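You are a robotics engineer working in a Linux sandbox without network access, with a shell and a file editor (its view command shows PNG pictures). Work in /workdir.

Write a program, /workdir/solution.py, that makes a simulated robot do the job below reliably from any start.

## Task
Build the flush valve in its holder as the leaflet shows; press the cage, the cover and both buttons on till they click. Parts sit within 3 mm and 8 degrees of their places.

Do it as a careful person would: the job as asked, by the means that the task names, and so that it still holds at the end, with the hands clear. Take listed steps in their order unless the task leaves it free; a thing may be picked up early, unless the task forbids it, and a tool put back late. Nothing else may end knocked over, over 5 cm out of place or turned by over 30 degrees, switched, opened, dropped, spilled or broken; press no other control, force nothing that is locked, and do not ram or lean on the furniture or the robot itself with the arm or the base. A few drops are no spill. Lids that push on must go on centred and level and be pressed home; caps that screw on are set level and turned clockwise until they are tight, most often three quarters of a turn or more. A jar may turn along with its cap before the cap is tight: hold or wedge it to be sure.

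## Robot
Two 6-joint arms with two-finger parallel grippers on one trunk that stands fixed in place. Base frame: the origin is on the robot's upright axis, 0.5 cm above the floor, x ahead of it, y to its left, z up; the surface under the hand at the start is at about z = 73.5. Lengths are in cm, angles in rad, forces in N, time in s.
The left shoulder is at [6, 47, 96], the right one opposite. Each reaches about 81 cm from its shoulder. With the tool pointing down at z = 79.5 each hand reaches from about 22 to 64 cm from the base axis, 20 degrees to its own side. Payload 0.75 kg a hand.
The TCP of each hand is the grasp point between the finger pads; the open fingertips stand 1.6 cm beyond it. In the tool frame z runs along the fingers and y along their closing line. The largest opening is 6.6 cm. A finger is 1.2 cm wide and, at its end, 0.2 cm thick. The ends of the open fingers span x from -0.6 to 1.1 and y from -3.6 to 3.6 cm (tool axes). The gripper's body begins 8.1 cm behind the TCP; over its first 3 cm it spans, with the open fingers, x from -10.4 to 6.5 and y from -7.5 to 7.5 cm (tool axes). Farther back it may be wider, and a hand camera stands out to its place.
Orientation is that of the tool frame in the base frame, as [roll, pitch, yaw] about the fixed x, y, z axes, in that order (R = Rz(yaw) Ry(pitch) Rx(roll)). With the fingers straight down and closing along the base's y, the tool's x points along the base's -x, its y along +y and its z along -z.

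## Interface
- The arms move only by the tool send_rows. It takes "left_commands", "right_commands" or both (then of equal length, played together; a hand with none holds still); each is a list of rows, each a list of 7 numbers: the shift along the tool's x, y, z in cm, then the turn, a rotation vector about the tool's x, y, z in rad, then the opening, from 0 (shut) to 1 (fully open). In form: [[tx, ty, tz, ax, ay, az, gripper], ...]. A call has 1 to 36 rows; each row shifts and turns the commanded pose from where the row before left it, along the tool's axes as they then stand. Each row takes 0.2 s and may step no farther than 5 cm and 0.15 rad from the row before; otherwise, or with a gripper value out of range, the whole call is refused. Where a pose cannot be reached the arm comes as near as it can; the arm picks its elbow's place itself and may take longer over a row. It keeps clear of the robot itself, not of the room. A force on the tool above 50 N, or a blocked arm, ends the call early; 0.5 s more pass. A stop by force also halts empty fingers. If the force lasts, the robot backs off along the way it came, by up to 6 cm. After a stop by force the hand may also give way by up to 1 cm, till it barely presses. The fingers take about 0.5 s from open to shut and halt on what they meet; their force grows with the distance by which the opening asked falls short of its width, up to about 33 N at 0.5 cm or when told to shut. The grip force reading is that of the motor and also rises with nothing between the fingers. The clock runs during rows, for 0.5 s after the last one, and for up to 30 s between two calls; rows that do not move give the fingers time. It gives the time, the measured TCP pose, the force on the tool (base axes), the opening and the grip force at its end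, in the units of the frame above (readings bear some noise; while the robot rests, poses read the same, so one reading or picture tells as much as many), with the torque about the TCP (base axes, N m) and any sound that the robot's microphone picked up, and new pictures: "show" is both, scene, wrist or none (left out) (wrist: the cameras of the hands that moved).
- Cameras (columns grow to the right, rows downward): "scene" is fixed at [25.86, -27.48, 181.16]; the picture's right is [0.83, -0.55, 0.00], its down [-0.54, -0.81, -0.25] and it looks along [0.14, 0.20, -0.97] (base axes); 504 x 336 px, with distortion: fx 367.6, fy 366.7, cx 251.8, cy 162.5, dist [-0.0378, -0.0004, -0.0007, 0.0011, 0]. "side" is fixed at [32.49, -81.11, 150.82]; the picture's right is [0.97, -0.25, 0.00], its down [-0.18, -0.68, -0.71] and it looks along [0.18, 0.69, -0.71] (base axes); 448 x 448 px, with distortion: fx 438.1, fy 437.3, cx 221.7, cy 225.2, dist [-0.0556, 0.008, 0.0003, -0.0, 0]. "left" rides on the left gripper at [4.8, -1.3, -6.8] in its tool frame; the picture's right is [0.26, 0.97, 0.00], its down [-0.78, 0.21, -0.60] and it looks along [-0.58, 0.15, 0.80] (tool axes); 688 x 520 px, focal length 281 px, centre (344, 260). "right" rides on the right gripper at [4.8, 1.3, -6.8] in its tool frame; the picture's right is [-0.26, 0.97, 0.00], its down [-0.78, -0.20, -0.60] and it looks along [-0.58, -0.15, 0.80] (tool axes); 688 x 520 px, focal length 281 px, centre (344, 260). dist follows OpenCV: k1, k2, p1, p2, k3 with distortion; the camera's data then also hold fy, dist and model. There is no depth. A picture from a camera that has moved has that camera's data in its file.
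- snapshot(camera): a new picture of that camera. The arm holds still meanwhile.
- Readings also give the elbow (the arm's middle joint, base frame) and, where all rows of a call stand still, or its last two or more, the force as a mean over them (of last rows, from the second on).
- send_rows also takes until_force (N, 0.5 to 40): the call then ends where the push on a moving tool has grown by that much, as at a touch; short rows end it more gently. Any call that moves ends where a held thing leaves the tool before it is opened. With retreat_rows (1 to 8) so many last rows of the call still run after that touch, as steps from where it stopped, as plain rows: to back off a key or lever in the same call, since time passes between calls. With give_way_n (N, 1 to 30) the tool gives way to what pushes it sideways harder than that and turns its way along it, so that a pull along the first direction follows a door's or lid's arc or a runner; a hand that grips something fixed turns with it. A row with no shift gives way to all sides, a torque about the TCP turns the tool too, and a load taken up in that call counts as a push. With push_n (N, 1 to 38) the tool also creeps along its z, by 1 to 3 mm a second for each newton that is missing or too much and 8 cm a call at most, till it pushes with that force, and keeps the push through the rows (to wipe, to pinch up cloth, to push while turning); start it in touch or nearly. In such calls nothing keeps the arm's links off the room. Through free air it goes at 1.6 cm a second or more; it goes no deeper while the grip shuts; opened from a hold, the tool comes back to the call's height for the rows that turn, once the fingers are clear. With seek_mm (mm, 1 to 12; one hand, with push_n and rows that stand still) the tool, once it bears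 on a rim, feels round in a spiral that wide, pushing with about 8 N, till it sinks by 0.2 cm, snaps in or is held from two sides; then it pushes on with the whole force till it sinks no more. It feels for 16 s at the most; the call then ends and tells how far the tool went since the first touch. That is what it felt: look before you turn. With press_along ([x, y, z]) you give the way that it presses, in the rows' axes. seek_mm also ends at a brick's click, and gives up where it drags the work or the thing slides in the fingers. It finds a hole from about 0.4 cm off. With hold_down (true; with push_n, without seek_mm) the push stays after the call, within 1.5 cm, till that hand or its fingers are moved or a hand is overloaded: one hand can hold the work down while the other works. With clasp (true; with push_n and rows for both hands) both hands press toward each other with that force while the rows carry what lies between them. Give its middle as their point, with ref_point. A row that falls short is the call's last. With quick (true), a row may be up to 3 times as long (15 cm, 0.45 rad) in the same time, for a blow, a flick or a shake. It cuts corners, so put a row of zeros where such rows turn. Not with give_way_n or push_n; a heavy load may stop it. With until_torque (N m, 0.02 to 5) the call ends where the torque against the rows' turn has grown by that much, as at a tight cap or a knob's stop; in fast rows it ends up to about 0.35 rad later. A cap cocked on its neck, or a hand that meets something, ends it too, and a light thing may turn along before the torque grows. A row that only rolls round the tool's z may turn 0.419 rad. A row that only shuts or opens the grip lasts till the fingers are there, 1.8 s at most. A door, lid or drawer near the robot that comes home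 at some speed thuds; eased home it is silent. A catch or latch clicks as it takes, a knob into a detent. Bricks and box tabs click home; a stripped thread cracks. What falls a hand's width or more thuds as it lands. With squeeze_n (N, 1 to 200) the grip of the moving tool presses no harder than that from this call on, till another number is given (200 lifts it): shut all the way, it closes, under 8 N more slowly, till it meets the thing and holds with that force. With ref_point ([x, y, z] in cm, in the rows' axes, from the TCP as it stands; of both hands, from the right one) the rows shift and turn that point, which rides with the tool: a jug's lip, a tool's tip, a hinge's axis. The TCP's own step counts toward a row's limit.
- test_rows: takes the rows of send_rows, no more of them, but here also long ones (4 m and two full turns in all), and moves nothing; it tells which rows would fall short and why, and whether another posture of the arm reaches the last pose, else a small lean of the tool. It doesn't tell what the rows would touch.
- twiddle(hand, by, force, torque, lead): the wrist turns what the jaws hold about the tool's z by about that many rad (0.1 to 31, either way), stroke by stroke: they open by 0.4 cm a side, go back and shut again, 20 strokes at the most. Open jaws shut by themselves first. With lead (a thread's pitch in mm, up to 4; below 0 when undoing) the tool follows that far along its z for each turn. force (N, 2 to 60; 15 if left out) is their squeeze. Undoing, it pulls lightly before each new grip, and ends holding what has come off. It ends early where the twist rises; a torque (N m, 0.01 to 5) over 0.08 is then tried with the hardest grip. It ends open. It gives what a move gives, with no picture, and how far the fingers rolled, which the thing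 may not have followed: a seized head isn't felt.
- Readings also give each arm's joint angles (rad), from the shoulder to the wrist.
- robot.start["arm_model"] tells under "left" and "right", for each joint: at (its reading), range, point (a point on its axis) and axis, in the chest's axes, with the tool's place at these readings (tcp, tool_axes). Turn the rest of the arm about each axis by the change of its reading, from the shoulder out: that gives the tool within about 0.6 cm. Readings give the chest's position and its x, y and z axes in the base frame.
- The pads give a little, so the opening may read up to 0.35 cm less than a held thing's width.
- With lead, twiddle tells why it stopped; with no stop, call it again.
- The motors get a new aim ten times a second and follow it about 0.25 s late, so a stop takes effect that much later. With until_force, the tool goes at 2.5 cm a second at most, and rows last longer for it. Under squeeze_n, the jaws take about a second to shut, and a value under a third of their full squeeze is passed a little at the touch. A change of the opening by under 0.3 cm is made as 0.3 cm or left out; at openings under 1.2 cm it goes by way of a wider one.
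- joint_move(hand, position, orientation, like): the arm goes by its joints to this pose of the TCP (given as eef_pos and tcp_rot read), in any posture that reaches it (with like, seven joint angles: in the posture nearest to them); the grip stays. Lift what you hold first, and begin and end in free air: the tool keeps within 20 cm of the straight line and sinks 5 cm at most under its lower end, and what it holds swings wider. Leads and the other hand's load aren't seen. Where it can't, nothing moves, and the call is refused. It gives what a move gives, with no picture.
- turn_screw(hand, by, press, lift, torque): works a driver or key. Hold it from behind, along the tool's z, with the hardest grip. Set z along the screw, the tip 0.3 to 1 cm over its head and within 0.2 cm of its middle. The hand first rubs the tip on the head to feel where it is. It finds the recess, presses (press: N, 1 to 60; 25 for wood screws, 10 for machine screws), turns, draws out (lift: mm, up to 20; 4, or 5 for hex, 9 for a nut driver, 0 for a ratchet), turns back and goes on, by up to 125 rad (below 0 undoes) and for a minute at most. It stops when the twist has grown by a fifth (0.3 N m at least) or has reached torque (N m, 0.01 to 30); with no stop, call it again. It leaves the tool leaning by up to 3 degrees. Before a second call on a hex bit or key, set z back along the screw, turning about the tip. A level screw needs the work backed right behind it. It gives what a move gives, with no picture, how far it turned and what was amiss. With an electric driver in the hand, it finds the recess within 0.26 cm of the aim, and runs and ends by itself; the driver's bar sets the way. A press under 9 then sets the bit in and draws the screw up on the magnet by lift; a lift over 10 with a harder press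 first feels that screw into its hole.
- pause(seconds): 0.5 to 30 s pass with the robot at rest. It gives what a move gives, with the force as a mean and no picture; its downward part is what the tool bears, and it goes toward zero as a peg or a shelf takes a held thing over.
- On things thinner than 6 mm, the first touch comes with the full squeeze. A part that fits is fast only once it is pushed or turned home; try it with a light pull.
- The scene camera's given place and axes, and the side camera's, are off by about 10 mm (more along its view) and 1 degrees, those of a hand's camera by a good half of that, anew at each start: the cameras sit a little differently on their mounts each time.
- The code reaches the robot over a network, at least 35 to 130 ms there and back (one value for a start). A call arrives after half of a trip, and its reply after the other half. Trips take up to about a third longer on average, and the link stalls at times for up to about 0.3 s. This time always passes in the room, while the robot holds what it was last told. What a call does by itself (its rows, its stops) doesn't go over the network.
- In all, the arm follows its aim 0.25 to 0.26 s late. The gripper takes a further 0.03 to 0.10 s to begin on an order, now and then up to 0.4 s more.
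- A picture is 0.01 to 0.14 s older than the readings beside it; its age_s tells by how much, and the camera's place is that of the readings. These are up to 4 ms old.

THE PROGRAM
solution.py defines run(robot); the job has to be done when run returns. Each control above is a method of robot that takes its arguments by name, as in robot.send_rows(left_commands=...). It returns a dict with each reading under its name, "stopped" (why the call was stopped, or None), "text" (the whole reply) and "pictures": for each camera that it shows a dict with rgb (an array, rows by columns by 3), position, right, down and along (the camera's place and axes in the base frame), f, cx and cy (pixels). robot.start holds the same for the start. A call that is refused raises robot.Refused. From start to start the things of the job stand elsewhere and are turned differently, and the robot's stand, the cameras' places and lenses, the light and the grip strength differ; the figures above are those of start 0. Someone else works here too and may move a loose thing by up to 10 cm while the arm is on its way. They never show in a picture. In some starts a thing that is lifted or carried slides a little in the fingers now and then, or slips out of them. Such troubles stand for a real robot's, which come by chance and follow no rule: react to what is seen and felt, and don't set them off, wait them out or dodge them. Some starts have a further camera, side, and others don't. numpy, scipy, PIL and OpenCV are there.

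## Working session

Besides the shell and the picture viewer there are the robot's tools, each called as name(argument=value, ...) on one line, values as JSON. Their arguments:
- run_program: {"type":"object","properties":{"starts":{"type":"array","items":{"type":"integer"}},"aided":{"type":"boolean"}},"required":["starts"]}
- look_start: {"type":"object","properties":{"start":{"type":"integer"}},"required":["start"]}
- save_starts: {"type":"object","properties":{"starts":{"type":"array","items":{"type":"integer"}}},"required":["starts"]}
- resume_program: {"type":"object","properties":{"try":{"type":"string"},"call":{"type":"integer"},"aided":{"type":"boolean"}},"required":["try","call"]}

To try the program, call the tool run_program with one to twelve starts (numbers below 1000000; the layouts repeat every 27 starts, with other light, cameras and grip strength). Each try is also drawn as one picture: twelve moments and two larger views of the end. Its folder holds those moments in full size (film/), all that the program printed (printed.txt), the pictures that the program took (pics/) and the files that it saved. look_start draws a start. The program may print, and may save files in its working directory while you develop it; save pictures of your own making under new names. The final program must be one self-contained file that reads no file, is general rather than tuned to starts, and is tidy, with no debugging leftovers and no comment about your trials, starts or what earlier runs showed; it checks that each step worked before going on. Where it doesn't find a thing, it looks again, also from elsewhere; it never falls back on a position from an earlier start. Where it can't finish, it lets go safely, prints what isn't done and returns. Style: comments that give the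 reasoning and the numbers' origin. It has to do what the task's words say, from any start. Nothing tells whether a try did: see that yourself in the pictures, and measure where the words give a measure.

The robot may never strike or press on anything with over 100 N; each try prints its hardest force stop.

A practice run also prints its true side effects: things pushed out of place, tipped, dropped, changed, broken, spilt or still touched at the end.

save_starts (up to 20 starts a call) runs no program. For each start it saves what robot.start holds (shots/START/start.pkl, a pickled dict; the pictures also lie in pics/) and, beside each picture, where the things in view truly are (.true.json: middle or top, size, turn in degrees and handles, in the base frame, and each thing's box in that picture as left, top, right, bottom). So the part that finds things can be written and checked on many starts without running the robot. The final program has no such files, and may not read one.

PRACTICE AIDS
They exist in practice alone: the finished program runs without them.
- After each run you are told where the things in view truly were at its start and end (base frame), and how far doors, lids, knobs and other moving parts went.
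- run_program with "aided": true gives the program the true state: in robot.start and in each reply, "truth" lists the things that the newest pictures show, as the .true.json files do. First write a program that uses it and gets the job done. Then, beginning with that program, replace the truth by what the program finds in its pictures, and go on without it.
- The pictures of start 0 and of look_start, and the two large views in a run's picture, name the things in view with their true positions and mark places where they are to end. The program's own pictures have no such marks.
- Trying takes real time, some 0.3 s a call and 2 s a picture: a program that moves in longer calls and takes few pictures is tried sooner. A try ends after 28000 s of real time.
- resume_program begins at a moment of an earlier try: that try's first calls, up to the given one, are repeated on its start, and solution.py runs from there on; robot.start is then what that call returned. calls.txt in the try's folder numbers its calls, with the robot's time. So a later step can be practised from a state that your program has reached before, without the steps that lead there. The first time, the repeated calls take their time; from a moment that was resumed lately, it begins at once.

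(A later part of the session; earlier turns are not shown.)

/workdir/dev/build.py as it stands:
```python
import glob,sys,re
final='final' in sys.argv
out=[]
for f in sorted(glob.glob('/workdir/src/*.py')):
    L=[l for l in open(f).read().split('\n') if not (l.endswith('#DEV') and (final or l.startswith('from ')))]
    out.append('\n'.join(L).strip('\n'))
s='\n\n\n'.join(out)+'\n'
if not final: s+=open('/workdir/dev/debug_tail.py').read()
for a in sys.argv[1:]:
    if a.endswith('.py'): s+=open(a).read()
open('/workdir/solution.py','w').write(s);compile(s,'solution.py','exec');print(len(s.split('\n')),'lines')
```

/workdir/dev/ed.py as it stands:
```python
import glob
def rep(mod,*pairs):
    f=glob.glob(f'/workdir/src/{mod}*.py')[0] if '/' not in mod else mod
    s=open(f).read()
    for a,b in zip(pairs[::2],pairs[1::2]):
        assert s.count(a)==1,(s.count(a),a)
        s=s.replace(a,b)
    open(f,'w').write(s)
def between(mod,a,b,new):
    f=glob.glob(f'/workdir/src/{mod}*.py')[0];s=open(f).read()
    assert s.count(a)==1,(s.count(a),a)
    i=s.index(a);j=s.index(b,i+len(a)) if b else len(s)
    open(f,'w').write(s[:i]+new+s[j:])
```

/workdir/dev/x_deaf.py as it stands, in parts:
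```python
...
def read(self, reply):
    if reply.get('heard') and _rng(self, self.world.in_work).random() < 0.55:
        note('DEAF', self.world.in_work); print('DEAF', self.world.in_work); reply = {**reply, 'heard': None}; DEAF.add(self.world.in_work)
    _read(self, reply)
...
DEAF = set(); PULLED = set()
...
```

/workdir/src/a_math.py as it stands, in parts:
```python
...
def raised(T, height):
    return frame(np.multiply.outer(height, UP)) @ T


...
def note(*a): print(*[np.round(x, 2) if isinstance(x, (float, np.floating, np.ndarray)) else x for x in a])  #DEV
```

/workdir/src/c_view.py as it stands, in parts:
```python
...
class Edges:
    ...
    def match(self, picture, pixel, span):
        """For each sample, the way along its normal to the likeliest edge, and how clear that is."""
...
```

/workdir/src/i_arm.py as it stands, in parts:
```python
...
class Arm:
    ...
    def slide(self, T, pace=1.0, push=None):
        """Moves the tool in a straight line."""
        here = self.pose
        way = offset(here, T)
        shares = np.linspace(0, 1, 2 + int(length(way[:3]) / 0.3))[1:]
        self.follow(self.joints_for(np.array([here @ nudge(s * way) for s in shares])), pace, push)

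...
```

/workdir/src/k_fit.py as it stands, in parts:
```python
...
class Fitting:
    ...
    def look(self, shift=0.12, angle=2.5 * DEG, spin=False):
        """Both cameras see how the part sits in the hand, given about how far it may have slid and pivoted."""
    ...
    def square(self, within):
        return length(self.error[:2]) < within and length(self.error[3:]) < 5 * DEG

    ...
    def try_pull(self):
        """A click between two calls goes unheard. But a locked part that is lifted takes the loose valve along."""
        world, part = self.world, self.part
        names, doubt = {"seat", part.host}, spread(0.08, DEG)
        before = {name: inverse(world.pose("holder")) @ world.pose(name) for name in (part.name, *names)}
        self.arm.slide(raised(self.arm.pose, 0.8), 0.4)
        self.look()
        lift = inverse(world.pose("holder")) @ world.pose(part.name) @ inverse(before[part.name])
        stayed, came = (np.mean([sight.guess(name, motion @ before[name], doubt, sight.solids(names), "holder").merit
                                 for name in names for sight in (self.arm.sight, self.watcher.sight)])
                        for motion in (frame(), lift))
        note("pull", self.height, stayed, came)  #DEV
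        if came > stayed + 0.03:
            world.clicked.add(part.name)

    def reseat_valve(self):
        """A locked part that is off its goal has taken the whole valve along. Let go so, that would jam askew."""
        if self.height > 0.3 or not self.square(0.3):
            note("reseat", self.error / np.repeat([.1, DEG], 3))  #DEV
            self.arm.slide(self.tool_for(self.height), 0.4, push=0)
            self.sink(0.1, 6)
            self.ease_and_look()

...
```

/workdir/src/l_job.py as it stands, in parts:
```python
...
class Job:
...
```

```bash
cd /workdir; cat > dev/pulls.py <<'EOF'
from u import *
import re,os
for d in sorted(glob.glob(f'/workdir/runs/{sys.argv[1]}*')):
    S,C=pickle.load(open(d+'/log.pkl','rb'));L=open(d+'/log.txt').read().split('\n');p=None;deaf=set();out=[]
    z0=S[-1]['truth']['valve seat']['centre'][2]
    for l in L:
        m=re.match(r'\d+ plan (?:press )?(cage|cover|big|small)',l)
        if m:p=m.group(1)
        if ' DEAF ' in l: deaf.add(p)
        m=re.match(r'(\d+) pull (.*)',l)
        if m:
            s=[s for s in S if s['call']<=int(m.group(1))][-1]
            out.append(f"{m.group(1)} {p}{'*' if p in deaf else ''} {m.group(2)} dz {s['truth']['valve seat']['centre'][2]-z0:.1f}")
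    print(os.path.basename(d)[-3:],' | '.join(out))
EOF
dev/py dev/pulls.py 044; for s in 432 435; do echo "--- $s"; grep -E "DEAF|pull|placed|SETBACK|plan|gap " runs/044_start$s/log.txt | awk '/DEAF (cage|big)/{f=1} f' | cut -c1-72 | head -24 | tr '\n' ';'; echo; done
```

```text
432 314 cage 0.95 0.36 0.13 dz 0.0 | 460 cage* 0.18 0.79 0.81 dz 0.2 | 592 cage* 0.15 0.38 0.38 dz 0.1 | 715 cage* 0.10 0.37 0.38 dz 0.1
433 311 cage 0.91 0.81 0.59 dz 0.0 | 445 cover 1.12 0.61 0.38 dz 0.0 | 544 big 0.84 0.36 0.23 dz 0.0 | 594 small 1.48 0.67 0.27 dz 0.0 | 744 small* 0.41 0.42 0.56 dz 0.5
434 460 cover 1.35 0.54 0.34 dz 0.1 | 614 cover* 0.12 0.49 0.50 dz 0.2 | 755 cover* 0.70 0.45 0.61 dz 0.7 | 832 big 1.41 0.34 0.29 dz 0.0 | 990 small 0.89 0.66 0.41 dz 0.0
435 342 cage 1.36 0.42 0.17 dz 0.0 | 469 cover 0.92 0.52 0.38 dz 0.0 | 613 cover* 0.21 0.52 0.52 dz 0.2 | 751 cover* 0.36 0.50 0.56 dz 0.3 | 830 big 0.74 0.62 0.42 dz 0.0 | 976 big* 0.09 0.56 0.56 dz 0.1 | 1110 big* 0.04 0.58 0.59 dz 0.0 | 1246 big* 0.08 0.58 0.57 dz 0.1
436 311 cage 1.08 0.38 0.14 dz 0.0 | 427 cover 0.89 0.49 0.52 dz 0.5 | 522 big 1.15 0.58 0.32 dz 0.0 | 573 small 0.87 0.56 0.35 dz 0.0
437 335 cage 0.79 0.67 0.31 dz 0.0 | 454 cover 0.93 0.55 0.46 dz 0.0 | 604 cover* 0.29 0.51 0.58 dz 0.3 | 689 big 0.88 0.67 0.35 dz 0.0 | 837 big* 0.67 0.48 0.71 dz 0.7 | 902 small 0.97 0.84 0.38 dz 0.0 | 1053 small* 0.72 0.52 0.70 dz 0.7
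438 398 cage 0.87 0.35 0.14 dz 0.0 | 512 cover 1.12 0.58 0.38 dz 0.0 | 661 cover* 0.17 0.43 0.51 dz 0.1 | 732 big 1.09 0.61 0.34 dz 0.0 | 916 small* 0.75 0.35 0.28 dz 0.7 | 1060 small* 0.64 0.40 0.55 dz 0.5
439 322 cage 0.83 0.62 0.29 dz 0.0 | 433 cover 0.40 0.56 0.57 dz 0.1 | 596 cover* 0.14 0.41 0.43 dz 0.1 | 734 cover* 0.10 0.52 0.53 dz 0.1 | 869 cover* 0.22 0.41 0.45 dz 0.2 | 934 big 1.02 0.59 0.34 dz 0.0 | 1078 big* 0.08 0.55 0.61 dz 0.1 | 1112 small 1.02 0.53 0.48 dz 0.0
--- 432
340 DEAF cage;358 SETBACK cage it has left the fingers;363 placed [7.3 6.4] [-0.4 0. -0.2 0.7 0.9 1.7];363 plan press cage 1 80.00 [0.8 0.7];390 placed [7. 6.6] [-1.1 0.3 -0. 0.4 1.6 2.2];390 plan press cage 1 80.00 [0.8 0.7];419 placed [6.6 7.8] [-0.8 0.4 0.3 0.3 0.7 1.3];419 plan press cage 0 80.00 [0.8 1.4];445 placed [7.1 6.9] [-0.7 0.2 0.1 -0.2 1.1 1.7];445 plan cage right tilt 40 stops 0 costs 1.63 1.23;453 gap 5.19 expected 5.26 20.40;460 pull 0.18 0.79 0.81;496 SETBACK cage it has left the fingers;501 placed [6.8 5.6] [-0.5 0.3 0.1 0.4 1.7 -2.9];501 plan press cage 0 80.00 [0.8 1.2];525 placed [6.3 6.9] [-0.9 0.6 -0.4 -0. 1.4 -4. ];525 plan press cage 1 80.00 [1.7 1.2];552 placed [6.6 3.7] [-0.5 0.9 -0.7 2.2 0.4 -3.2];552 plan press cage 1 80.00 [1.7 1.4];579 placed [7.2 7.1] [-0.6 0.8 0.1 0.7 1.5 -2.7];579 plan cage right tilt 75 stops 0 costs 1.54 1.23;585 gap 5.19 expected 5.26 20.10;592 pull 0.15 0.38 0.38;622 placed [7.4 8.6] [-0.1 -0.1 0.4 0.1 1. -0.6];
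--- 435
836 DEAF big button;882 placed [8. 7.7] [0.4 0.3 -0.3 2. -0. 0.9];882 plan press big button 0 40.00 [1.1 7.9];907 placed [7.2 6.6] [0.1 0. -0.5 1.7 0.9 -0.5];907 plan press big button 0 40.00 [1.2 7.1];935 placed [7.9 0. ] [0.2 0.6 0. 1.9 -0.2 0.3];935 plan press big button 0 25.00 [1.3 8.3];962 placed [7.5 7.8] [-0.3 -0. -0.4 2.5 2.1 -0.1];962 plan big button left tilt 80 stops 0 costs 4.15 1.62;969 gap 3.18 expected 3.21 33.20;976 pull 0.09 0.56 0.56;1019 placed [5.6 7.7] [0.1 0. 0.2 -0.1 0.3 -1.5];1019 plan press big button 0 45.00 [1.2 3.9];1045 placed [8. 7.2] [-0.1 0.1 -0.2 0.7 0.9 0.5];1045 plan press big button 0 30.00 [1.6 5.8];1071 placed [7.6 6.9] [-0.1 -0.2 -0.1 -0.5 1.4 0.1];1071 plan press big button 0 25.00 [1.6 4.2];1097 placed [7.9 0. ] [0.2 -0.1 -0.6 2. 0.4 0.9];1097 plan big button left tilt 85 stops 0 costs 3.75 1.63;1103 gap 3.18 expected 3.21 33.30;1110 pull 0.04 0.58 0.59;1153 placed [6.7 7.3] [-0.1 -0.2 -0.4 -0.4 0.5 0.5];1153 plan press big button 0 45.00 [2. 6.1];1179 placed [8.1 0. ] [0. -0.2 -0.4 0.9 0.1 0.3];
```

```bash
cd /workdir && cat > /tmp/e7.py <<'EOF'
from ed import *
rep('k_',
'''        self.arm.slide(raised(self.arm.pose, 0.8), 0.4)
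        self.look()
''', '''        higher = raised(self.arm.pose, 0.7)
        # With the valve hanging from it, the soft arm only rises once it pulls with a few newtons.
        for pull in range(0, 10, 2):
            if self.height < 0.5:
                self.arm.slide(higher, 0.4, push=-pull)
        self.look()
''')
EOF
dev/py /tmp/e7.py
cat > dev/x_deaf.py <<'EOF'


# hears no click; goes straight to the pull
_read = Arm.read
def read(self, reply):
    if reply.get('heard'):
        note('DEAF', self.world.in_work); reply = {**reply, 'heard': None}; DEAF.add(self.world.in_work)
    _read(self, reply)
Arm.read = read
DEAF = set()
_wants = Job.wants_push
Job.wants_push = lambda self, part: part.name not in DEAF and _wants(self, part)
EOF
python3 dev/build.py dev/x_deaf.py; python3 -c "import solution"
```

```text
2697 lines
```

run_program(starts=[432,435,440,441,442,443], aided=true)

```text
start 432: the program ran to its end; ended at 1100 s after 822 calls; force stops 0; side effects: none; picture: runs/045_start432/film.png
truly, at the start (base frame, cm): tank gasket middle [37.9, 27.3, 74.0], turned -77.0 degrees; valve seat middle [33.5, -11.0, 79.5], turned -29.0 degrees; valve seal middle [21.2, 15.6, 74.1], turned -152.0 degrees; lift tube middle [48.9, 18.6, 77.3], turned -138.0 degrees; green float middle [43.7, 4.5, 74.5], turned -172.0 degrees; blue float middle [61.9, 26.2, 74.9], turned -7.0 degrees; overflow pipe middle [66.4, -23.4, 79.7], turned -99.0 degrees; overflow funnel middle [39.2, -47.0, 74.9], turned 74.0 degrees; valve cage middle [49.4, -49.3, 76.1], turned -70.0 degrees; top cover middle [45.5, -27.5, 74.7], turned -150.0 degrees; big button middle [46.3, -39.6, 74.2], turned -172.0 degrees; small button middle [40.7, -20.0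, 74.2], turned 1.0 degrees
truly, at the end (base frame, cm): tank gasket middle [49.3, -7.6, 77.5], turned -177.0 degrees; valve seat middle [49.4, -9.6, 81.7], turned -84.0 degrees; valve seal middle [49.2, -7.6, 79.6], turned -34.0 degrees; lift tube middle [49.2, -7.6, 83.2], turned -108.0 degrees; green float middle [49.2, -7.6, 81.7], turned -92.0 degrees; blue float middle [49.3, -7.6, 84.2], turned 12.0 degrees; overflow pipe middle [49.8, -12.8, 84.7], turned -26.0 degrees; overflow funnel middle [49.8, -12.9, 91.0], turned 26.0 degrees; valve cage middle [49.2, -7.6, 83.1], turned -128.0 degrees; top cover middle [49.4, -9.7, 88.3], turned -84.0 degrees; big button middle [49.1, -6.6, 89.4], turned 95.0 degrees; small button middle [49.4, -8.9, 89.4], turned 95.0 degrees
gasket: it isn't between the fingers
The valve is built.
822 sim 1099.60 real 2423.52 pictures 276

start 435: the program ran to its end; ended at 1280 s after 871 calls; force stops 0; side effects: none; picture: runs/045_start435/film.png
truly, at the start (base frame, cm): tank gasket middle [58.5, 19.2, 74.5], turned -105.0 degrees; valve seat middle [35.0, 3.9, 79.7], turned 108.0 degrees; valve seal middle [55.6, -9.9, 74.6], turned -169.0 degrees; lift tube middle [50.6, 32.3, 77.6], turned 90.0 degrees; green float middle [56.8, 45.1, 75.0], turned -175.0 degrees; blue float middle [47.8, 46.5, 75.4], turned 110.0 degrees; overflow pipe middle [45.7, -10.8, 79.9], turned -65.0 degrees; overflow funnel middle [34.5, -22.3, 75.4], turned -174.0 degrees; valve cage middle [62.7, 3.3, 76.5], turned -167.0 degrees; top cover middle [60.7, -34.8, 75.1], turned 111.0 degrees; big button middle [40.6, -7.5, 74.7], turned -137.0 degrees; small button middle [64.3, -5.0, 74.7], turned -6.0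 degrees
truly, at the end (base frame, cm): tank gasket middle [53.7, 7.4, 77.8], turned 171.0 degrees; valve seat middle [53.5, 5.5, 81.8], turned -96.0 degrees; valve seal middle [53.7, 7.3, 79.9], turned 147.0 degrees; lift tube middle [53.7, 7.3, 83.3], turned -23.0 degrees; green float middle [53.8, 7.3, 81.8], turned 24.0 degrees; blue float middle [53.8, 7.3, 84.1], turned 7.0 degrees; overflow pipe middle [53.2, 2.4, 84.6], turned -100.0 degrees; overflow funnel middle [53.3, 2.5, 90.6], turned 124.0 degrees; valve cage middle [53.7, 7.4, 83.1], turned -142.0 degrees; top cover middle [53.5, 5.4, 88.0], turned -96.0 degrees; big button middle [53.8, 8.3, 89.1], turned -96.0 degrees; small button middle [53.6, 6.1, 89.1], turned -97.0 degrees
big button: it isn't between the fingers
The valve is built.
871 sim 1280.10 real 2659.89 pictures 292

start 440: the program ran to its end; ended at 1219 s after 882 calls; force stops 0; side effects: none; picture: runs/045_start440/film.png
truly, at the start (base frame, cm): tank gasket middle [30.6, -2.2, 75.1], turned 46.0 degrees; valve seat middle [42.3, 3.5, 80.2], turned -93.0 degrees; valve seal middle [43.5, 29.1, 75.2], turned 126.0 degrees; lift tube middle [50.1, 26.2, 78.1], turned 167.0 degrees; green float middle [56.9, 20.2, 75.6], turned 12.0 degrees; blue float middle [70.4, 34.0, 76.0], turned 29.0 degrees; overflow pipe middle [46.6, -27.9, 80.4], turned -117.0 degrees; overflow funnel middle [63.8, -5.2, 76.0], turned 139.0 degrees; valve cage middle [58.2, -16.0, 77.1], turned 126.0 degrees; top cover middle [63.5, -38.7, 75.7], turned -73.0 degrees; big button middle [43.4, -15.0, 75.3], turned 46.0 degrees; small button middle [39.2, -8.0, 75.3], turned -40.0 degrees
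truly, at the end (base frame, cm): tank gasket middle [49.8, 1.3, 78.3], turned -19.0 degrees; valve seat middle [49.9, -0.4, 82.2], turned -86.0 degrees; valve seal middle [49.7, 1.4, 80.4], turned 131.0 degrees; lift tube middle [49.7, 1.4, 83.7], turned 87.0 degrees; green float middle [49.8, 1.3, 82.3], turned -43.0 degrees; blue float middle [49.7, 1.3, 84.5], turned -29.0 degrees; overflow pipe middle [50.1, -3.4, 84.9], turned -2.0 degrees; overflow funnel middle [50.0, -3.4, 90.8], turned 178.0 degrees; valve cage middle [49.7, 1.4, 83.5], turned -132.0 degrees; top cover middle [49.9, -0.5, 88.2], turned -86.0 degrees; big button middle [49.7, 2.3, 89.3], turned -86.0 degrees; small button middle [49.8, 0.2, 89.3], turned -86.0 degrees
The valve is built.
882 sim 1218.60 real 2839.52 pictures 299

start 441: the program ran to its end; ended at 1240 s after 883 calls; force stops 0; side effects: none; picture: runs/045_start441/film.png
truly, at the start (base frame, cm): tank gasket middle [33.7, 2.5, 73.5], turned -141.0 degrees; valve seat middle [39.9, 18.3, 78.7], turned 88.0 degrees; valve seal middle [61.4, 11.0, 73.6], turned -33.0 degrees; lift tube middle [54.1, 32.5, 76.6], turned -2.0 degrees; green float middle [64.7, 41.3, 74.0], turned -57.0 degrees; blue float middle [63.2, 25.0, 74.4], turned 10.0 degrees; overflow pipe middle [51.6, -22.9, 78.9], turned -92.0 degrees; overflow funnel middle [27.2, -12.1, 74.4], turned 110.0 degrees; valve cage middle [53.0, -14.3, 75.5], turned 35.0 degrees; top cover middle [45.0, -14.3, 74.1], turned -83.0 degrees; big button middle [43.6, 7.6, 73.7], turned -15.0 degrees; small button middle [62.5, -11.2, 73.7], turned -115.0 degrees
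truly, at the end (base frame, cm): tank gasket middle [52.8, 3.6, 76.8], turned -77.0 degrees; valve seat middle [52.9, 1.6, 80.9], turned -88.0 degrees; valve seal middle [52.8, 3.5, 78.9], turned -64.0 degrees; lift tube middle [52.8, 3.5, 82.3], turned -154.0 degrees; green float middle [52.7, 3.5, 80.9], turned -72.0 degrees; blue float middle [52.8, 3.5, 83.2], turned -39.0 degrees; overflow pipe middle [52.9, -1.5, 83.9], turned -114.0 degrees; overflow funnel middle [52.9, -1.4, 90.0], turned 43.0 degrees; valve cage middle [52.8, 3.5, 82.2], turned -132.0 degrees; top cover middle [52.9, 1.5, 87.2], turned -88.0 degrees; big button middle [52.8, 4.5, 88.3], turned -87.0 degrees; small button middle [52.9, 2.3, 88.3], turned 91.0 degrees
small button: it isn't between the fingers
The valve is built.
883 sim 1239.90 real 2851.07 pictures 293

start 442: the program ran to its end; ended at 1166 s after 811 calls; force stops 0; side effects: none; picture: runs/045_start442/film.png
truly, at the start (base frame, cm): tank gasket middle [53.1, 18.0, 74.8], turned -178.0 degrees; valve seat middle [34.2, 15.4, 80.3], turned -152.0 degrees; valve seal middle [63.0, 36.0, 74.9], turned -24.0 degrees; lift tube middle [49.6, 28.7, 78.1], turned 56.0 degrees; green float middle [36.1, 5.4, 75.3], turned 43.0 degrees; blue float middle [40.4, 26.9, 75.7], turned 168.0 degrees; overflow pipe middle [45.0, -24.7, 80.5], turned -119.0 degrees; overflow funnel middle [58.9, 0.7, 75.7], turned -168.0 degrees; valve cage middle [62.6, -12.7, 76.9], turned 158.0 degrees; top cover middle [53.3, -27.4, 75.4], turned -90.0 degrees; big button middle [47.8, -12.9, 75.0], turned -34.0 degrees; small button middle [53.9, -13.6, 75.0], turned -74.0 degrees
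truly, at the end (base frame, cm): tank gasket middle [47.8, 1.9, 78.2], turned 114.0 degrees; valve seat middle [47.9, -0.2, 82.5], turned -89.0 degrees; valve seal middle [47.9, 1.8, 80.4], turned -29.0 degrees; lift tube middle [47.9, 1.8, 84.1], turned -20.0 degrees; green float middle [47.9, 1.7, 82.5], turned 73.0 degrees; blue float middle [47.9, 1.8, 85.0], turned 96.0 degrees; overflow pipe middle [48.0, -3.5, 85.5], turned -112.0 degrees; overflow funnel middle [48.0, -3.5, 91.9], turned 174.0 degrees; valve cage middle [47.9, 1.8, 84.0], turned -134.0 degrees; top cover middle [47.9, -0.3, 89.1], turned -89.0 degrees; big button middle [47.8, 2.8, 90.3], turned 91.0 degrees; small button middle [47.9, 0.5, 90.3], turned 92.0 degrees
The valve is built.
811 sim 1165.90 real 2940.47 pictures 270

start 443: the program ran to its end; ended at 1194 s after 830 calls; force stops 0; side effects: none; picture: runs/045_start443/film.png
truly, at the start (base frame, cm): tank gasket middle [35.0, 3.4, 73.6], turned 116.0 degrees; valve seat middle [57.1, 27.5, 78.9], turned 19.0 degrees; valve seal middle [66.8, 10.7, 73.7], turned 119.0 degrees; lift tube middle [45.7, 29.1, 76.7], turned 147.0 degrees; green float middle [59.7, 41.5, 74.1], turned 62.0 degrees; blue float middle [43.8, 39.3, 74.5], turned 100.0 degrees; overflow pipe middle [57.7, -12.4, 79.1], turned -102.0 degrees; overflow funnel middle [53.6, -6.2, 74.5], turned 2.0 degrees; valve cage middle [44.4, -10.2, 75.7], turned 74.0 degrees; top cover middle [48.4, -20.4, 74.3], turned -6.0 degrees; big button middle [58.9, -17.5, 73.8], turned 74.0 degrees; small button middle [67.9, -34.8, 73.8], turned 62.0 degrees
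truly, at the end (base frame, cm): tank gasket middle [49.0, 10.2, 76.9], turned 117.0 degrees; valve seat middle [49.1, 8.3, 81.0], turned -85.0 degrees; valve seal middle [48.9, 10.2, 79.0], turned 37.0 degrees; lift tube middle [48.8, 10.2, 82.5], turned -177.0 degrees; green float middle [48.8, 10.1, 81.0], turned 46.0 degrees; blue float middle [48.8, 10.2, 83.3], turned 17.0 degrees; overflow pipe middle [49.3, 5.2, 83.8], turned -108.0 degrees; overflow funnel middle [49.4, 5.2, 89.9], turned -29.0 degrees; valve cage middle [48.9, 10.2, 82.4], turned -130.0 degrees; top cover middle [49.0, 8.2, 87.3], turned -86.0 degrees; big button middle [48.8, 11.1, 88.4], turned 95.0 degrees; small button middle [49.0, 8.9, 88.4], turned 93.0 degrees
The valve is built.
830 sim 1194.20 real 2499.38 pictures 278
```

```bash
cd /workdir; cp -r src bak/src_045; dev/py dev/pulls.py 045; for s in 432 435 441; do grep -B7 "isn't between" runs/045_start$s/log.txt | cut -c1-120; echo; done; grep -B7 "isn't between" runs/044_start437/log.txt | cut -c1-120;  grep -B12 -A3 "SETBACK" runs/044_start434/log.txt | grep -v "#" | cut -c1-120
```

```text
432 402 cage* 0.52 0.49 0.77 dz 0.5 | 573 cover* 0.60 0.26 0.33 dz 0.6 | 707 big* 0.74 0.45 0.60 dz 0.7 | 805 small* 0.57 0.20 0.33 dz 0.6
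435 397 cage* 0.77 0.16 0.41 dz 0.7 | 570 cover* 0.75 0.31 0.55 dz 0.7 | 713 big* 1.10 0.24 0.54 dz 1.0 | 854 small* 0.79 0.27 0.45 dz 0.7
440 431 cage* 0.61 0.42 0.57 dz 0.6 | 603 cover* 0.49 0.39 0.52 dz 0.5 | 734 big* 1.33 0.18 0.34 dz 1.5 | 864 small* 0.76 0.25 0.30 dz 0.8
441 423 cage* 0.53 0.26 0.35 dz 0.5 | 592 cover* 0.55 0.42 0.58 dz 0.5 | 721 big* 0.66 0.33 0.38 dz 0.6 | 866 small* 0.58 0.37 0.59 dz 0.5
442 367 cage* 0.51 0.43 0.56 dz 0.5 | 527 cover* 0.71 0.32 0.47 dz 0.7 | 673 big* 0.60 0.39 0.64 dz 0.6 | 793 small* 0.45 0.40 0.52 dz 0.5
443 399 cage* 0.43 0.60 0.70 dz 0.5 | 566 cover* 0.68 0.37 0.53 dz 0.7 | 693 big* 0.73 0.35 0.48 dz 0.8 | 811 small* 0.57 0.59 0.64 dz 0.6
16 #28 l 10
16 #29 r 12
16 == gasket
16 plan gasket left tilt 40 stops 0 costs 0.16 1.52
18 #30 l 11
19 settle 0 [1.1 -0.9 -1.9] [-0.2 0.2 0.1] drift [0.2 -0.2 -0.2 0.2 0.1 0.1]
21 #31 l 9 gasket:0.15/0.7
22 SETBACK gasket it isn't between the fingers

618 #216 r 6
618 placed [9.2 8.8] [0.2 0.5 0.3 -0.1 -0.4 -0. ]
618 == big button
618 plan big button left tilt 25 stops 0 costs 0.02 2.68
621 #217 l 5
623 settle 1 [-0.2 0.8 -0.3] [-0.1 0.1 0.3] drift [-0.1 -0.9 1.5 0.3 -0.2 -0.3]
625 #218 l 1 big button:0.20/0.5
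626 SETBACK big button it isn't between the fingers

755 #255 r 12
755 placed [7. 7.6] [0. -0. -0.1 -0.5 0.3 1.9]
755 == small button
755 plan small button right tilt 40 stops 1 costs 0.04 4.96
757 #256 r 6
759 settle 1 [0.2 1.4 0.5] [-0. -0. 0.1] drift [0.5 0.4 -0.8 -0.8 0.3 1.1]
761 #257 r 1 small button:0.27/1.1
762 SETBACK small button it isn't between the fingers

17 #28 l 8
17 #29 r 9
17 == gasket
17 plan gasket left tilt 0 stops 0 costs 0.00 1.18
19 #30 l 2
20 settle 0 [0.5 -1.3 -3. ] [0.2 0.1 -0. ] drift [0. -0.1 -0.1 -0.1 0.3 0.4]
22 #31 l 1 gasket:0.11/0.8
23 SETBACK gasket it isn't between the fingers
858 sink 8 [-1.5 -0.1 -0.3 0.3 0.4 -0.2] [-0.9, -0.2, 8.8] 3.19
859 sink 9 [-2.5 -0.1 -0.6 0.3 0.6 -0.4] [3.1, 3.3, 11.5] 3.19
860 sink 12 [-2.4 0.1 -0.6 0.2 0.6 -0.2] [-0.1, 0.6, 12.3] 3.19
861 sink 16 [-1.6 0.5 -0.6 0.6 0.5 -0.3] [1.4, 0.8, 17.5] 3.19
862 sink 19 [-1.7 0.4 -0.6 0.6 0.5 -0.3] [1.6, 0.5, 18.6] 3.19
863 sink 23 [-1.7 0.2 -0.6 0.5 0.5 -0.2] [0.0, 0.3, 21.5] 3.19
864 sink 26 [-3.3 0.4 -0.8 0.5 0.8 -0.1] [5.9, 5.1, 28.8] 3.19
865 sink 28 [-3.5 0.5 -0.9 0.5 0.9 -0.4] [5.3, 5.2, 30.8] 3.19
867 in hand change [-1.1 0.6 1.4 2.7 -1. -1.1] 3.19
868 error [-5.9 2.1 -0.2 1. 1.6 -0.8] [-6.7 2.4 1.2 3.7 0.6 -1.9]
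869 SETBACK big button the right arm can't reach there
870 travel room 0.92 0.92 4.00
875 settle 2 [-1.9 -0.1 -0.5] [0.1 -0.2 0.2] drift [0.1 -0.3 -0.6 -0.9 0.2 1.1]
--
926 sink 20 [-0.3 0.6 -0.9 0.3 0.1 0. ] [4.6, 1.9, 25.6] 3.19
927 !! {'heard': 'snap'}
928 refit in hand 0.34 1.33
929 error [-2.5 0.8 -1. 0.3 0.8 -0.4] [-3.6 0.7 -0.3 -0. 3.9 0.1]
929 reseat [-3.6 0.7 -0.3 -0. 3.9 0.1]
932 refit in hand 0.54 2.89
932 in hand change [ 5.5 0.8 5.5 0.8 -22.4 0.4] 3.19
933 error [-3.5 -1.4 0.2 0.3 0. 0. ] [ 2. -0.8 5.1 1.1 -22.4 0.2]
933 SETBACK big button it has turned too far in the fingers
938 choose [6.3 8. 7.9 7.9]
```

```bash
cd /workdir && cat > /tmp/e8.py <<'EOF'
from ed import *
rep('k_', 'if self.height > 0.3 or not self.square(0.3):', 'if self.height > 0.3 or not self.square(0.6):')
EOF
dev/py /tmp/e8.py; python3 dev/build.py; python3 -c "import solution"
```

```text
2685 lines
```

run_program(starts=[444,445,446,447,448,449,450,451,452,453,454,455], aided=true)

```text
start 444: the program ran to its end; ended at 885 s after 624 calls; force stops 0; side effects: none; picture: runs/046_start444/film.png
truly, at the start (base frame, cm): tank gasket middle [34.8, 34.9, 73.7], turned -27.0 degrees; valve seat middle [44.6, 16.0, 78.8], turned 11.0 degrees; valve seal middle [64.7, 8.8, 73.8], turned -128.0 degrees; lift tube middle [51.5, 39.7, 76.7], turned -165.0 degrees; green float middle [43.6, -0.4, 74.2], turned 5.0 degrees; blue float middle [48.5, 24.6, 74.6], turned 101.0 degrees; overflow pipe middle [62.2, -13.9, 78.9], turned -104.0 degrees; overflow funnel middle [37.7, -15.0, 74.6], turned -109.0 degrees; valve cage middle [34.1, 6.4, 75.7], turned 59.0 degrees; top cover middle [51.2, -20.5, 74.3], turned -46.0 degrees; big button middle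 [54.3, -31.7, 73.9], turned -11.0 degrees; small button middle [60.2, -31.1, 73.9], turned 73.0 degrees
truly, at the end (base frame, cm): tank gasket middle [50.9, 8.2, 76.9], turned 94.0 degrees; valve seat middle [51.1, 6.4, 80.8], turned -86.0 degrees; valve seal middle [50.9, 8.2, 78.9], turned 175.0 degrees; lift tube middle [50.9, 8.2, 82.2], turned 111.0 degrees; green float middle [50.8, 8.2, 80.8], turned -37.0 degrees; blue float middle [51.0, 8.2, 83.0], turned 20.0 degrees; overflow pipe middle [51.3, 3.4, 83.5], turned -91.0 degrees; overflow funnel middle [51.3, 3.5, 89.4], turned -145.0 degrees; valve cage middle [51.0, 8.2, 82.1], turned 49.0 degrees; top cover middle [51.1, 6.3, 86.8], turned -86.0 degrees; big button middle [50.9, 9.1, 87.9], turned 95.0 degrees; small button middle [51.0, 7.0, 87.9], turned 94.0 degrees
The valve is built.
624 sim 884.50 real 1753.82 pictures 232

start 445: the program ran to its end; ended at 783 s after 540 calls; force stops 0; side effects: none; picture: runs/046_start445/film.png
truly, at the start (base frame, cm): tank gasket middle [54.4, 18.9, 73.8], turned 29.0 degrees; valve seat middle [39.9, 37.8, 79.0], turned 147.0 degrees; valve seal middle [35.5, 22.0, 73.9], turned -23.0 degrees; lift tube middle [60.3, 6.4, 76.9], turned -16.0 degrees; green float middle [64.6, 32.9, 74.3], turned 117.0 degrees; blue float middle [63.9, 19.7, 74.7], turned -8.0 degrees; overflow pipe middle [41.9, -17.0, 79.2], turned -124.0 degrees; overflow funnel middle [47.8, -28.3, 74.7], turned -160.0 degrees; valve cage middle [55.9, -3.2, 75.8], turned -25.0 degrees; top cover middle [32.0, 6.0, 74.5], turned -63.0 degrees; big button middle [59.6, -17.3, 74.0], turned 98.0 degrees; small button middle [29.3, -4.6, 74.0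], turned -154.0 degrees
truly, at the end (base frame, cm): tank gasket middle [48.1, 5.3, 77.1], turned 28.0 degrees; valve seat middle [48.0, 3.4, 81.1], turned -91.0 degrees; valve seal middle [48.0, 5.3, 79.1], turned 4.0 degrees; lift tube middle [48.0, 5.3, 82.5], turned -34.0 degrees; green float middle [48.1, 5.3, 81.1], turned 52.0 degrees; blue float middle [48.0, 5.4, 83.4], turned -52.0 degrees; overflow pipe middle [48.0, 0.4, 83.9], turned 5.0 degrees; overflow funnel middle [48.0, 0.4, 89.9], turned 155.0 degrees; valve cage middle [48.0, 5.3, 82.4], turned 45.0 degrees; top cover middle [48.0, 3.3, 87.3], turned -91.0 degrees; big button middle [48.1, 6.2, 88.4], turned 88.0 degrees; small button middle [48.0, 4.1, 88.4], turned -91.0 degrees
The valve is built.
540 sim 783.30 real 1538.21 pictures 204

start 446: the program ran to its end; ended at 885 s after 612 calls; force stops 0; side effects: none; picture: runs/046_start446/film.png
truly, at the start (base frame, cm): tank gasket middle [47.3, 20.6, 74.3], turned 43.0 degrees; valve seat middle [55.3, 38.5, 79.6], turned 18.0 degrees; valve seal middle [41.6, 48.7, 74.4], turned -78.0 degrees; lift tube middle [30.2, 18.0, 77.4], turned -71.0 degrees; green float middle [34.8, 8.7, 74.8], turned 17.0 degrees; blue float middle [55.6, 11.3, 75.2], turned 19.0 degrees; overflow pipe middle [53.2, -14.9, 79.7], turned -67.0 degrees; overflow funnel middle [44.1, -34.0, 75.2], turned 65.0 degrees; valve cage middle [62.4, -24.3, 76.4], turned 27.0 degrees; top cover middle [41.6, -11.0, 75.0], turned -5.0 degrees; big button middle [19.6, -10.5, 74.5], turned 141.0 degrees; small button middle [29.5, -17.2, 74.5], turned 82.0 degrees
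truly, at the end (base frame, cm): tank gasket middle [47.4, 9.7, 77.6], turned -24.0 degrees; valve seat middle [47.4, 7.7, 81.7], turned -92.0 degrees; valve seal middle [47.5, 9.5, 79.7], turned -80.0 degrees; lift tube middle [47.5, 9.5, 83.1], turned -135.0 degrees; green float middle [47.5, 9.6, 81.7], turned -73.0 degrees; blue float middle [47.4, 9.6, 84.0], turned -3.0 degrees; overflow pipe middle [47.4, 4.6, 84.5], turned 58.0 degrees; overflow funnel middle [47.4, 4.6, 90.5], turned 167.0 degrees; valve cage middle [47.4, 9.6, 83.0], turned -136.0 degrees; top cover middle [47.4, 7.5, 87.9], turned -91.0 degrees; big button middle [47.5, 10.5, 89.0], turned 89.0 degrees; small button middle [47.4, 8.3, 89.0], turned 87.0 degrees
cover: it has turned too far in the fingers
The valve is built.
612 sim 884.70 real 1973.60 pictures 224

start 447: the program ran to its end; ended at 812 s after 568 calls; force stops 0; side effects: none; picture: runs/046_start447/film.png
truly, at the start (base frame, cm): tank gasket middle [62.0, 16.0, 74.7], turned -55.0 degrees; valve seat middle [56.4, 43.4, 79.7], turned 138.0 degrees; valve seal middle [44.5, 58.7, 74.8], turned 18.0 degrees; lift tube middle [49.8, 29.9, 77.7], turned -8.0 degrees; green float middle [39.2, 50.7, 75.2], turned 123.0 degrees; blue float middle [44.4, 37.4, 75.6], turned 112.0 degrees; overflow pipe middle [52.9, 1.4, 79.9], turned -62.0 degrees; overflow funnel middle [51.6, -22.5, 75.6], turned 32.0 degrees; valve cage middle [30.9, 19.6, 76.7], turned 144.0 degrees; top cover middle [37.0, -10.4, 75.3], turned -102.0 degrees; big button middle [66.3, -28.4, 74.9], turned 18.0 degrees; small button middle [40.7, 2.9, 74.9], turned -126.0 degrees
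truly, at the end (base frame, cm): tank gasket middle [49.8, 15.7, 77.9], turned -102.0 degrees; valve seat middle [50.0, 13.9, 81.8], turned -83.0 degrees; valve seal middle [49.8, 15.7, 79.9], turned -34.0 degrees; lift tube middle [49.8, 15.7, 83.2], turned -129.0 degrees; green float middle [49.8, 15.7, 81.8], turned -77.0 degrees; blue float middle [49.8, 15.7, 84.0], turned 52.0 degrees; overflow pipe middle [50.4, 10.9, 84.5], turned 12.0 degrees; overflow funnel middle [50.4, 10.9, 90.3], turned -21.0 degrees; valve cage middle [49.8, 15.7, 83.1], turned 53.0 degrees; top cover middle [50.1, 13.7, 87.8], turned -82.0 degrees; big button middle [49.7, 16.5, 88.9], turned -81.0 degrees; small button middle [50.0, 14.5, 88.9], turned -81.0 degrees
The valve is built.
568 sim 811.90 real 1627.69 pictures 212

start 448: the program ran to its end; ended at 915 s after 660 calls; force stops 0; side effects: none; picture: runs/046_start448/film.png
truly, at the start (base frame, cm): tank gasket middle [34.0, 29.2, 74.1], turned 155.0 degrees; valve seat middle [32.8, 11.9, 79.4], turned -47.0 degrees; valve seal middle [68.6, 30.9, 74.2], turned 160.0 degrees; lift tube middle [55.9, 31.6, 77.2], turned -7.0 degrees; green float middle [45.7, 19.2, 74.6], turned -164.0 degrees; blue float middle [41.4, 36.1, 75.0], turned -157.0 degrees; overflow pipe middle [67.5, -17.1, 79.6], turned -54.0 degrees; overflow funnel middle [49.2, -8.5, 75.0], turned 4.0 degrees; valve cage middle [60.5, -41.4, 76.2], turned 120.0 degrees; top cover middle [41.1, -32.3, 74.8], turned 161.0 degrees; big button middle [48.3, -19.8, 74.3], turned -110.0 degrees; small button middle [40.1, -15.0, 74.3], turned -6.0 degrees
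truly, at the end (base frame, cm): tank gasket middle [47.3, 5.4, 77.4], turned -137.0 degrees; valve seat middle [47.6, 3.5, 81.5], turned -83.0 degrees; valve seal middle [47.4, 5.4, 79.6], turned 124.0 degrees; lift tube middle [47.4, 5.3, 83.0], turned 29.0 degrees; green float middle [47.4, 5.2, 81.5], turned 178.0 degrees; blue float middle [47.5, 5.3, 83.9], turned -62.0 degrees; overflow pipe middle [47.9, 0.3, 84.3], turned 50.0 degrees; overflow funnel middle [47.9, 0.3, 90.4], turned -39.0 degrees; valve cage middle [47.3, 5.4, 82.9], turned -128.0 degrees; top cover middle [47.6, 3.3, 87.8], turned -83.0 degrees; big button middle [47.2, 6.3, 88.9], turned -82.0 degrees; small button middle [47.5, 4.1, 88.9], turned -83.0 degrees
The valve is built.
660 sim 915.10 real 1926.63 pictures 230

start 449: the program ran to its end; ended at 949 s after 652 calls; force stops 0; side effects: none; picture: runs/046_start449/film.png
truly, at the start (base frame, cm): tank gasket middle [56.6, -8.1, 73.5], turned -142.0 degrees; valve seat middle [37.3, 24.9, 78.6], turned -147.0 degrees; valve seal middle [27.7, -4.6, 73.6], turned 172.0 degrees; lift tube middle [33.1, 36.8, 76.5], turned -138.0 degrees; green float middle [47.6, 12.3, 74.0], turned 6.0 degrees; blue float middle [70.6, 30.1, 74.4], turned -174.0 degrees; overflow pipe middle [49.2, -22.9, 78.8], turned -52.0 degrees; overflow funnel middle [59.0, -20.9, 74.4], turned 24.0 degrees; valve cage middle [71.9, -30.1, 75.5], turned -42.0 degrees; top cover middle [40.7, -6.1, 74.1], turned 74.0 degrees; big button middle [59.2, -36.9, 73.7], turned 80.0 degrees; small button middle [28.9, -21.3, 73.7], turned 116.0 degrees
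truly, at the end (base frame, cm): tank gasket middle [52.9, 4.2, 76.7], turned -89.0 degrees; valve seat middle [53.0, 2.3, 80.6], turned -87.0 degrees; valve seal middle [53.0, 4.2, 78.7], turned -123.0 degrees; lift tube middle [53.0, 4.2, 82.0], turned 138.0 degrees; green float middle [53.0, 4.2, 80.6], turned 33.0 degrees; blue float middle [53.0, 4.2, 82.9], turned 128.0 degrees; overflow pipe middle [53.2, -0.7, 83.4], turned 75.0 degrees; overflow funnel middle [53.2, -0.6, 89.3], turned 93.0 degrees; valve cage middle [53.0, 4.2, 82.0], turned -132.0 degrees; top cover middle [53.1, 2.2, 86.7], turned -87.0 degrees; big button middle [52.9, 5.1, 87.8], turned 94.0 degrees; small button middle [53.0, 3.0, 87.8], turned 94.0 degrees
cover: it isn't between the fingers
The valve is built.
652 sim 948.70 real 1885.97 pictures 229

start 450: the program ran to its end; ended at 884 s after 629 calls; force stops 0; side effects: none; picture: runs/046_start450/film.png
truly, at the start (base frame, cm): tank gasket middle [44.0, -15.7, 74.3], turned -126.0 degrees; valve seat middle [66.7, 28.7, 79.4], turned -106.0 degrees; valve seal middle [54.8, 11.2, 74.4], turned 30.0 degrees; lift tube middle [36.4, 14.6, 77.3], turned 73.0 degrees; green float middle [64.0, 9.2, 74.8], turned 116.0 degrees; blue float middle [51.0, 36.6, 75.2], turned -15.0 degrees; overflow pipe middle [57.5, -22.9, 79.6], turned -69.0 degrees; overflow funnel middle [30.1, -19.4, 75.2], turned 22.0 degrees; valve cage middle [54.4, -14.4, 76.3], turned -58.0 degrees; top cover middle [38.3, 3.7, 74.9], turned 71.0 degrees; big button middle [32.6, -25.6, 74.5], turned -175.0 degrees; small button middle [36.4, -32.5, 74.5], turned -90.0 degrees
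truly, at the end (base frame, cm): tank gasket middle [52.8, 2.2, 77.5], turned -13.0 degrees; valve seat middle [52.7, 0.4, 81.5], turned -94.0 degrees; valve seal middle [52.7, 2.2, 79.6], turned 35.0 degrees; lift tube middle [52.8, 2.2, 83.0], turned 117.0 degrees; green float middle [52.8, 2.2, 81.5], turned 91.0 degrees; blue float middle [52.7, 2.2, 83.8], turned -20.0 degrees; overflow pipe middle [52.4, -2.7, 84.3], turned -67.0 degrees; overflow funnel middle [52.4, -2.7, 90.2], turned -22.0 degrees; valve cage middle [52.8, 2.2, 82.8], turned 132.0 degrees; top cover middle [52.6, 0.2, 87.6], turned -94.0 degrees; big button middle [52.8, 3.1, 88.7], turned 85.0 degrees; small button middle [52.7, 1.0, 88.7], turned -94.0 degrees
The valve is built.
629 sim 884.50 real 1641.56 pictures 227

start 451: the program ran to its end; ended at 953 s after 635 calls; force stops 0; side effects: none; picture: runs/046_start451/film.png
truly, at the start (base frame, cm): tank gasket middle [39.2, 7.9, 74.7], turned -20.0 degrees; valve seat middle [27.9, 28.3, 79.9], turned -156.0 degrees; valve seal middle [39.1, 16.9, 74.8], turned -69.0 degrees; lift tube middle [60.0, 35.0, 77.8], turned -21.0 degrees; green float middle [58.2, 21.0, 75.2], turned 44.0 degrees; blue float middle [49.4, 14.1, 75.6], turned -72.0 degrees; overflow pipe middle [48.3, -21.9, 80.1], turned -59.0 degrees; overflow funnel middle [38.2, -14.7, 75.6], turned -174.0 degrees; valve cage middle [55.1, -13.5, 76.7], turned 25.0 degrees; top cover middle [67.6, -39.9, 75.3], turned 78.0 degrees; big button middle [56.6, -27.8, 74.9], turned -59.0 degrees; small button middle [40.1, -4.3, 74.9], turned -155.0 degrees
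truly, at the end (base frame, cm): tank gasket middle [50.9, 3.8, 78.0], turned -85.0 degrees; valve seat middle [51.1, 1.9, 82.0], turned -84.0 degrees; valve seal middle [50.9, 3.8, 80.0], turned -24.0 degrees; lift tube middle [50.9, 3.8, 83.5], turned -14.0 degrees; green float middle [50.9, 3.8, 82.1], turned 60.0 degrees; blue float middle [50.8, 3.8, 84.4], turned -18.0 degrees; overflow pipe middle [51.4, -1.2, 84.8], turned -58.0 degrees; overflow funnel middle [51.4, -1.1, 90.9], turned 128.0 degrees; valve cage middle [50.9, 3.8, 83.4], turned -130.0 degrees; top cover middle [51.1, 1.8, 88.3], turned -84.0 degrees; big button middle [50.8, 4.7, 89.4], turned -84.0 degrees; small button middle [51.0, 2.6, 89.4], turned -85.0 degrees
cover: it isn't between the fingers
The valve is built.
635 sim 953.20 real 1913.59 pictures 227

start 452: the program ran to its end; ended at 1072 s after 731 calls; force stops 0; side effects: none; picture: runs/046_start452/film.png
truly, at the start (base frame, cm): tank gasket middle [34.1, 6.1, 74.2], turned -33.0 degrees; valve seat middle [57.6, 30.1, 79.4], turned 112.0 degrees; valve seal middle [61.5, -7.5, 74.3], turned 46.0 degrees; lift tube middle [38.9, -5.6, 77.3], turned -137.0 degrees; green float middle [41.9, 16.8, 74.7], turned 39.0 degrees; blue float middle [44.5, 6.9, 75.1], turned 161.0 degrees; overflow pipe middle [59.8, -33.2, 79.6], turned -114.0 degrees; overflow funnel middle [45.8, -31.1, 75.1], turned 46.0 degrees; valve cage middle [57.5, -23.5, 76.2], turned -142.0 degrees; top cover middle [32.4, -28.9, 74.8], turned -87.0 degrees; big button middle [40.9, -21.2, 74.4], turned 84.0 degrees; small button middle [37.8, -13.3, 74.4], turned 122.0 degrees
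truly, at the end (base frame, cm): tank gasket middle [49.2, -5.5, 77.5], turned -48.0 degrees; valve seat middle [49.2, -7.4, 81.5], turned -93.0 degrees; valve seal middle [49.2, -5.5, 79.6], turned 80.0 degrees; lift tube middle [49.3, -5.5, 82.9], turned -108.0 degrees; green float middle [49.3, -5.6, 81.5], turned -44.0 degrees; blue float middle [49.3, -5.5, 83.8], turned -137.0 degrees; overflow pipe middle [49.0, -10.5, 84.3], turned -8.0 degrees; overflow funnel middle [49.0, -10.5, 90.3], turned -46.0 degrees; valve cage middle [49.3, -5.5, 82.8], turned -48.0 degrees; top cover middle [49.2, -7.5, 87.7], turned -93.0 degrees; big button middle [49.3, -4.6, 88.8], turned 87.0 degrees; small button middle [49.2, -6.8, 88.8], turned -93.0 degrees
seal: the right arm fell short (stopped in row 7 (right hand): the held thing left the tool; the commanded pose is now the measured one)
The valve is built.
731 sim 1071.50 real 2233.53 pictures 245

start 453: the program ran to its end; ended at 934 s after 647 calls; force stops 0; side effects: none; picture: runs/046_start453/film.png
truly, at the start (base frame, cm): tank gasket middle [60.0, 32.8, 74.7], turned 127.0 degrees; valve seat middle [27.7, 23.3, 79.8], turned -116.0 degrees; valve seal middle [32.9, 41.4, 74.8], turned 31.0 degrees; lift tube middle [48.5, 22.6, 77.7], turned -152.0 degrees; green float middle [77.7, 33.4, 75.2], turned 169.0 degrees; blue float middle [54.4, 44.5, 75.6], turned -73.0 degrees; overflow pipe middle [46.9, -10.2, 80.0], turned -119.0 degrees; overflow funnel middle [36.1, 12.6, 75.6], turned 14.0 degrees; valve cage middle [62.9, -5.1, 76.7], turned 47.0 degrees; top cover middle [54.2, -34.8, 75.4], turned -74.0 degrees; big button middle [31.7, -18.2, 74.9], turned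 -14.0 degrees; small button middle [53.1, -6.9, 74.9], turned -110.0 degrees
truly, at the end (base frame, cm): tank gasket middle [50.9, 8.4, 77.9], turned 38.0 degrees; valve seat middle [50.8, 6.5, 81.9], turned -93.0 degrees; valve seal middle [50.9, 8.3, 80.0], turned 43.0 degrees; lift tube middle [50.9, 8.4, 83.3], turned 79.0 degrees; green float middle [50.8, 8.4, 81.9], turned 78.0 degrees; blue float middle [50.9, 8.4, 84.1], turned 139.0 degrees; overflow pipe middle [50.7, 3.5, 84.6], turned -148.0 degrees; overflow funnel middle [50.6, 3.6, 90.5], turned -24.0 degrees; valve cage middle [50.9, 8.4, 83.2], turned -138.0 degrees; top cover middle [50.8, 6.4, 88.0], turned -92.0 degrees; big button middle [50.9, 9.3, 89.1], turned -91.0 degrees; small button middle [50.8, 7.1, 89.1], turned -91.0 degrees
The valve is built.
647 sim 934.00 real 1738.89 pictures 228

start 454: the program ran to its end; ended at 1193 s after 801 calls; force stops 0; side effects: none; picture: runs/046_start454/film.png
truly, at the start (base frame, cm): tank gasket middle [41.4, 10.0, 74.5], turned 172.0 degrees; valve seat middle [41.2, 28.1, 79.7], turned -97.0 degrees; valve seal middle [65.7, -7.2, 74.6], turned -145.0 degrees; lift tube middle [44.5, 18.6, 77.6], turned 89.0 degrees; green float middle [53.8, 24.7, 75.0], turned -105.0 degrees; blue float middle [53.5, 36.7, 75.4], turned 68.0 degrees; overflow pipe middle [48.3, -27.7, 79.9], turned -59.0 degrees; overflow funnel middle [41.9, -17.8, 75.4], turned 126.0 degrees; valve cage middle [62.1, 11.9, 76.5], turned -134.0 degrees; top cover middle [36.9, -5.8, 75.2], turned 128.0 degrees; big button middle [45.6, -42.2, 74.7], turned 61.0 degrees; small button middle [59.9, -6.5, 74.7], turned 14.0 degrees
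truly, at the end (base frame, cm): tank gasket middle [51.6, 4.0, 77.8], turned 117.0 degrees; valve seat middle [51.8, 2.1, 81.8], turned -85.0 degrees; valve seal middle [51.6, 4.0, 79.9], turned -105.0 degrees; lift tube middle [51.6, 3.9, 83.2], turned -36.0 degrees; green float middle [51.6, 4.0, 81.8], turned 113.0 degrees; blue float middle [51.5, 3.9, 84.1], turned -67.0 degrees; overflow pipe middle [52.1, -1.0, 84.6], turned 73.0 degrees; overflow funnel middle [52.1, -1.1, 90.6], turned -169.0 degrees; valve cage middle [51.6, 4.0, 83.1], turned -129.0 degrees; top cover middle [51.8, 2.0, 88.0], turned -84.0 degrees; big button middle [51.5, 4.9, 89.1], turned 97.0 degrees; small button middle [51.7, 2.7, 89.1], turned -85.0 degrees
gasket: it isn't between the fingers
cage: the left arm fell short (stopped in row 8 (left hand): the held thing left the tool; the commanded pose is now the measured one)
cage: the left arm fell short (stopped in row 7 (left hand): the held thing left the tool; the commanded pose is now the measured one)
The valve is built.
801 sim 1192.70 real 2271.62 pictures 258

start 455: the program ran to its end; ended at 988 s after 679 calls; force stops 0; side effects: none; picture: runs/046_start455/film.png
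truly, at the start (base frame, cm): tank gasket middle [39.2, 31.4, 74.7], turned 109.0 degrees; valve seat middle [55.4, 46.0, 79.8], turned -148.0 degrees; valve seal middle [39.5, 49.5, 74.8], turned -39.0 degrees; lift tube middle [58.4, 21.1, 77.7], turned 3.0 degrees; green float middle [48.4, -0.9, 75.2], turned 29.0 degrees; blue float middle [59.3, 35.6, 75.6], turned -161.0 degrees; overflow pipe middle [60.3, -8.1, 80.0], turned -106.0 degrees; overflow funnel middle [60.3, -27.2, 75.6], turned 109.0 degrees; valve cage middle [31.8, 11.4, 76.7], turned -138.0 degrees; top cover middle [45.7, -13.5, 75.3], turned 77.0 degrees; big button middle [64.5, 5.8, 74.9], turned -73.0 degrees; small button middle [60.6, -16.1, 74.9], turned 163.0 degrees
truly, at the end (base frame, cm): tank gasket middle [52.0, 13.3, 77.9], turned -54.0 degrees; valve seat middle [52.0, 11.4, 81.8], turned -90.0 degrees; valve seal middle [52.0, 13.3, 79.9], turned -33.0 degrees; lift tube middle [52.0, 13.3, 83.3], turned 6.0 degrees; green float middle [52.0, 13.2, 81.9], turned -81.0 degrees; blue float middle [52.0, 13.3, 84.1], turned 126.0 degrees; overflow pipe middle [52.0, 8.3, 84.6], turned -120.0 degrees; overflow funnel middle [51.9, 8.3, 90.5], turned 57.0 degrees; valve cage middle [52.0, 13.2, 83.2], turned 45.0 degrees; top cover middle [52.0, 11.3, 87.9], turned -90.0 degrees; big button middle [52.1, 14.1, 89.0], turned 89.0 degrees; small button middle [52.0, 12.0, 89.0], turned -90.0 degrees
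big button: it isn't between the fingers
The valve is built.
679 sim 987.50 real 2051.84 pictures 236
```

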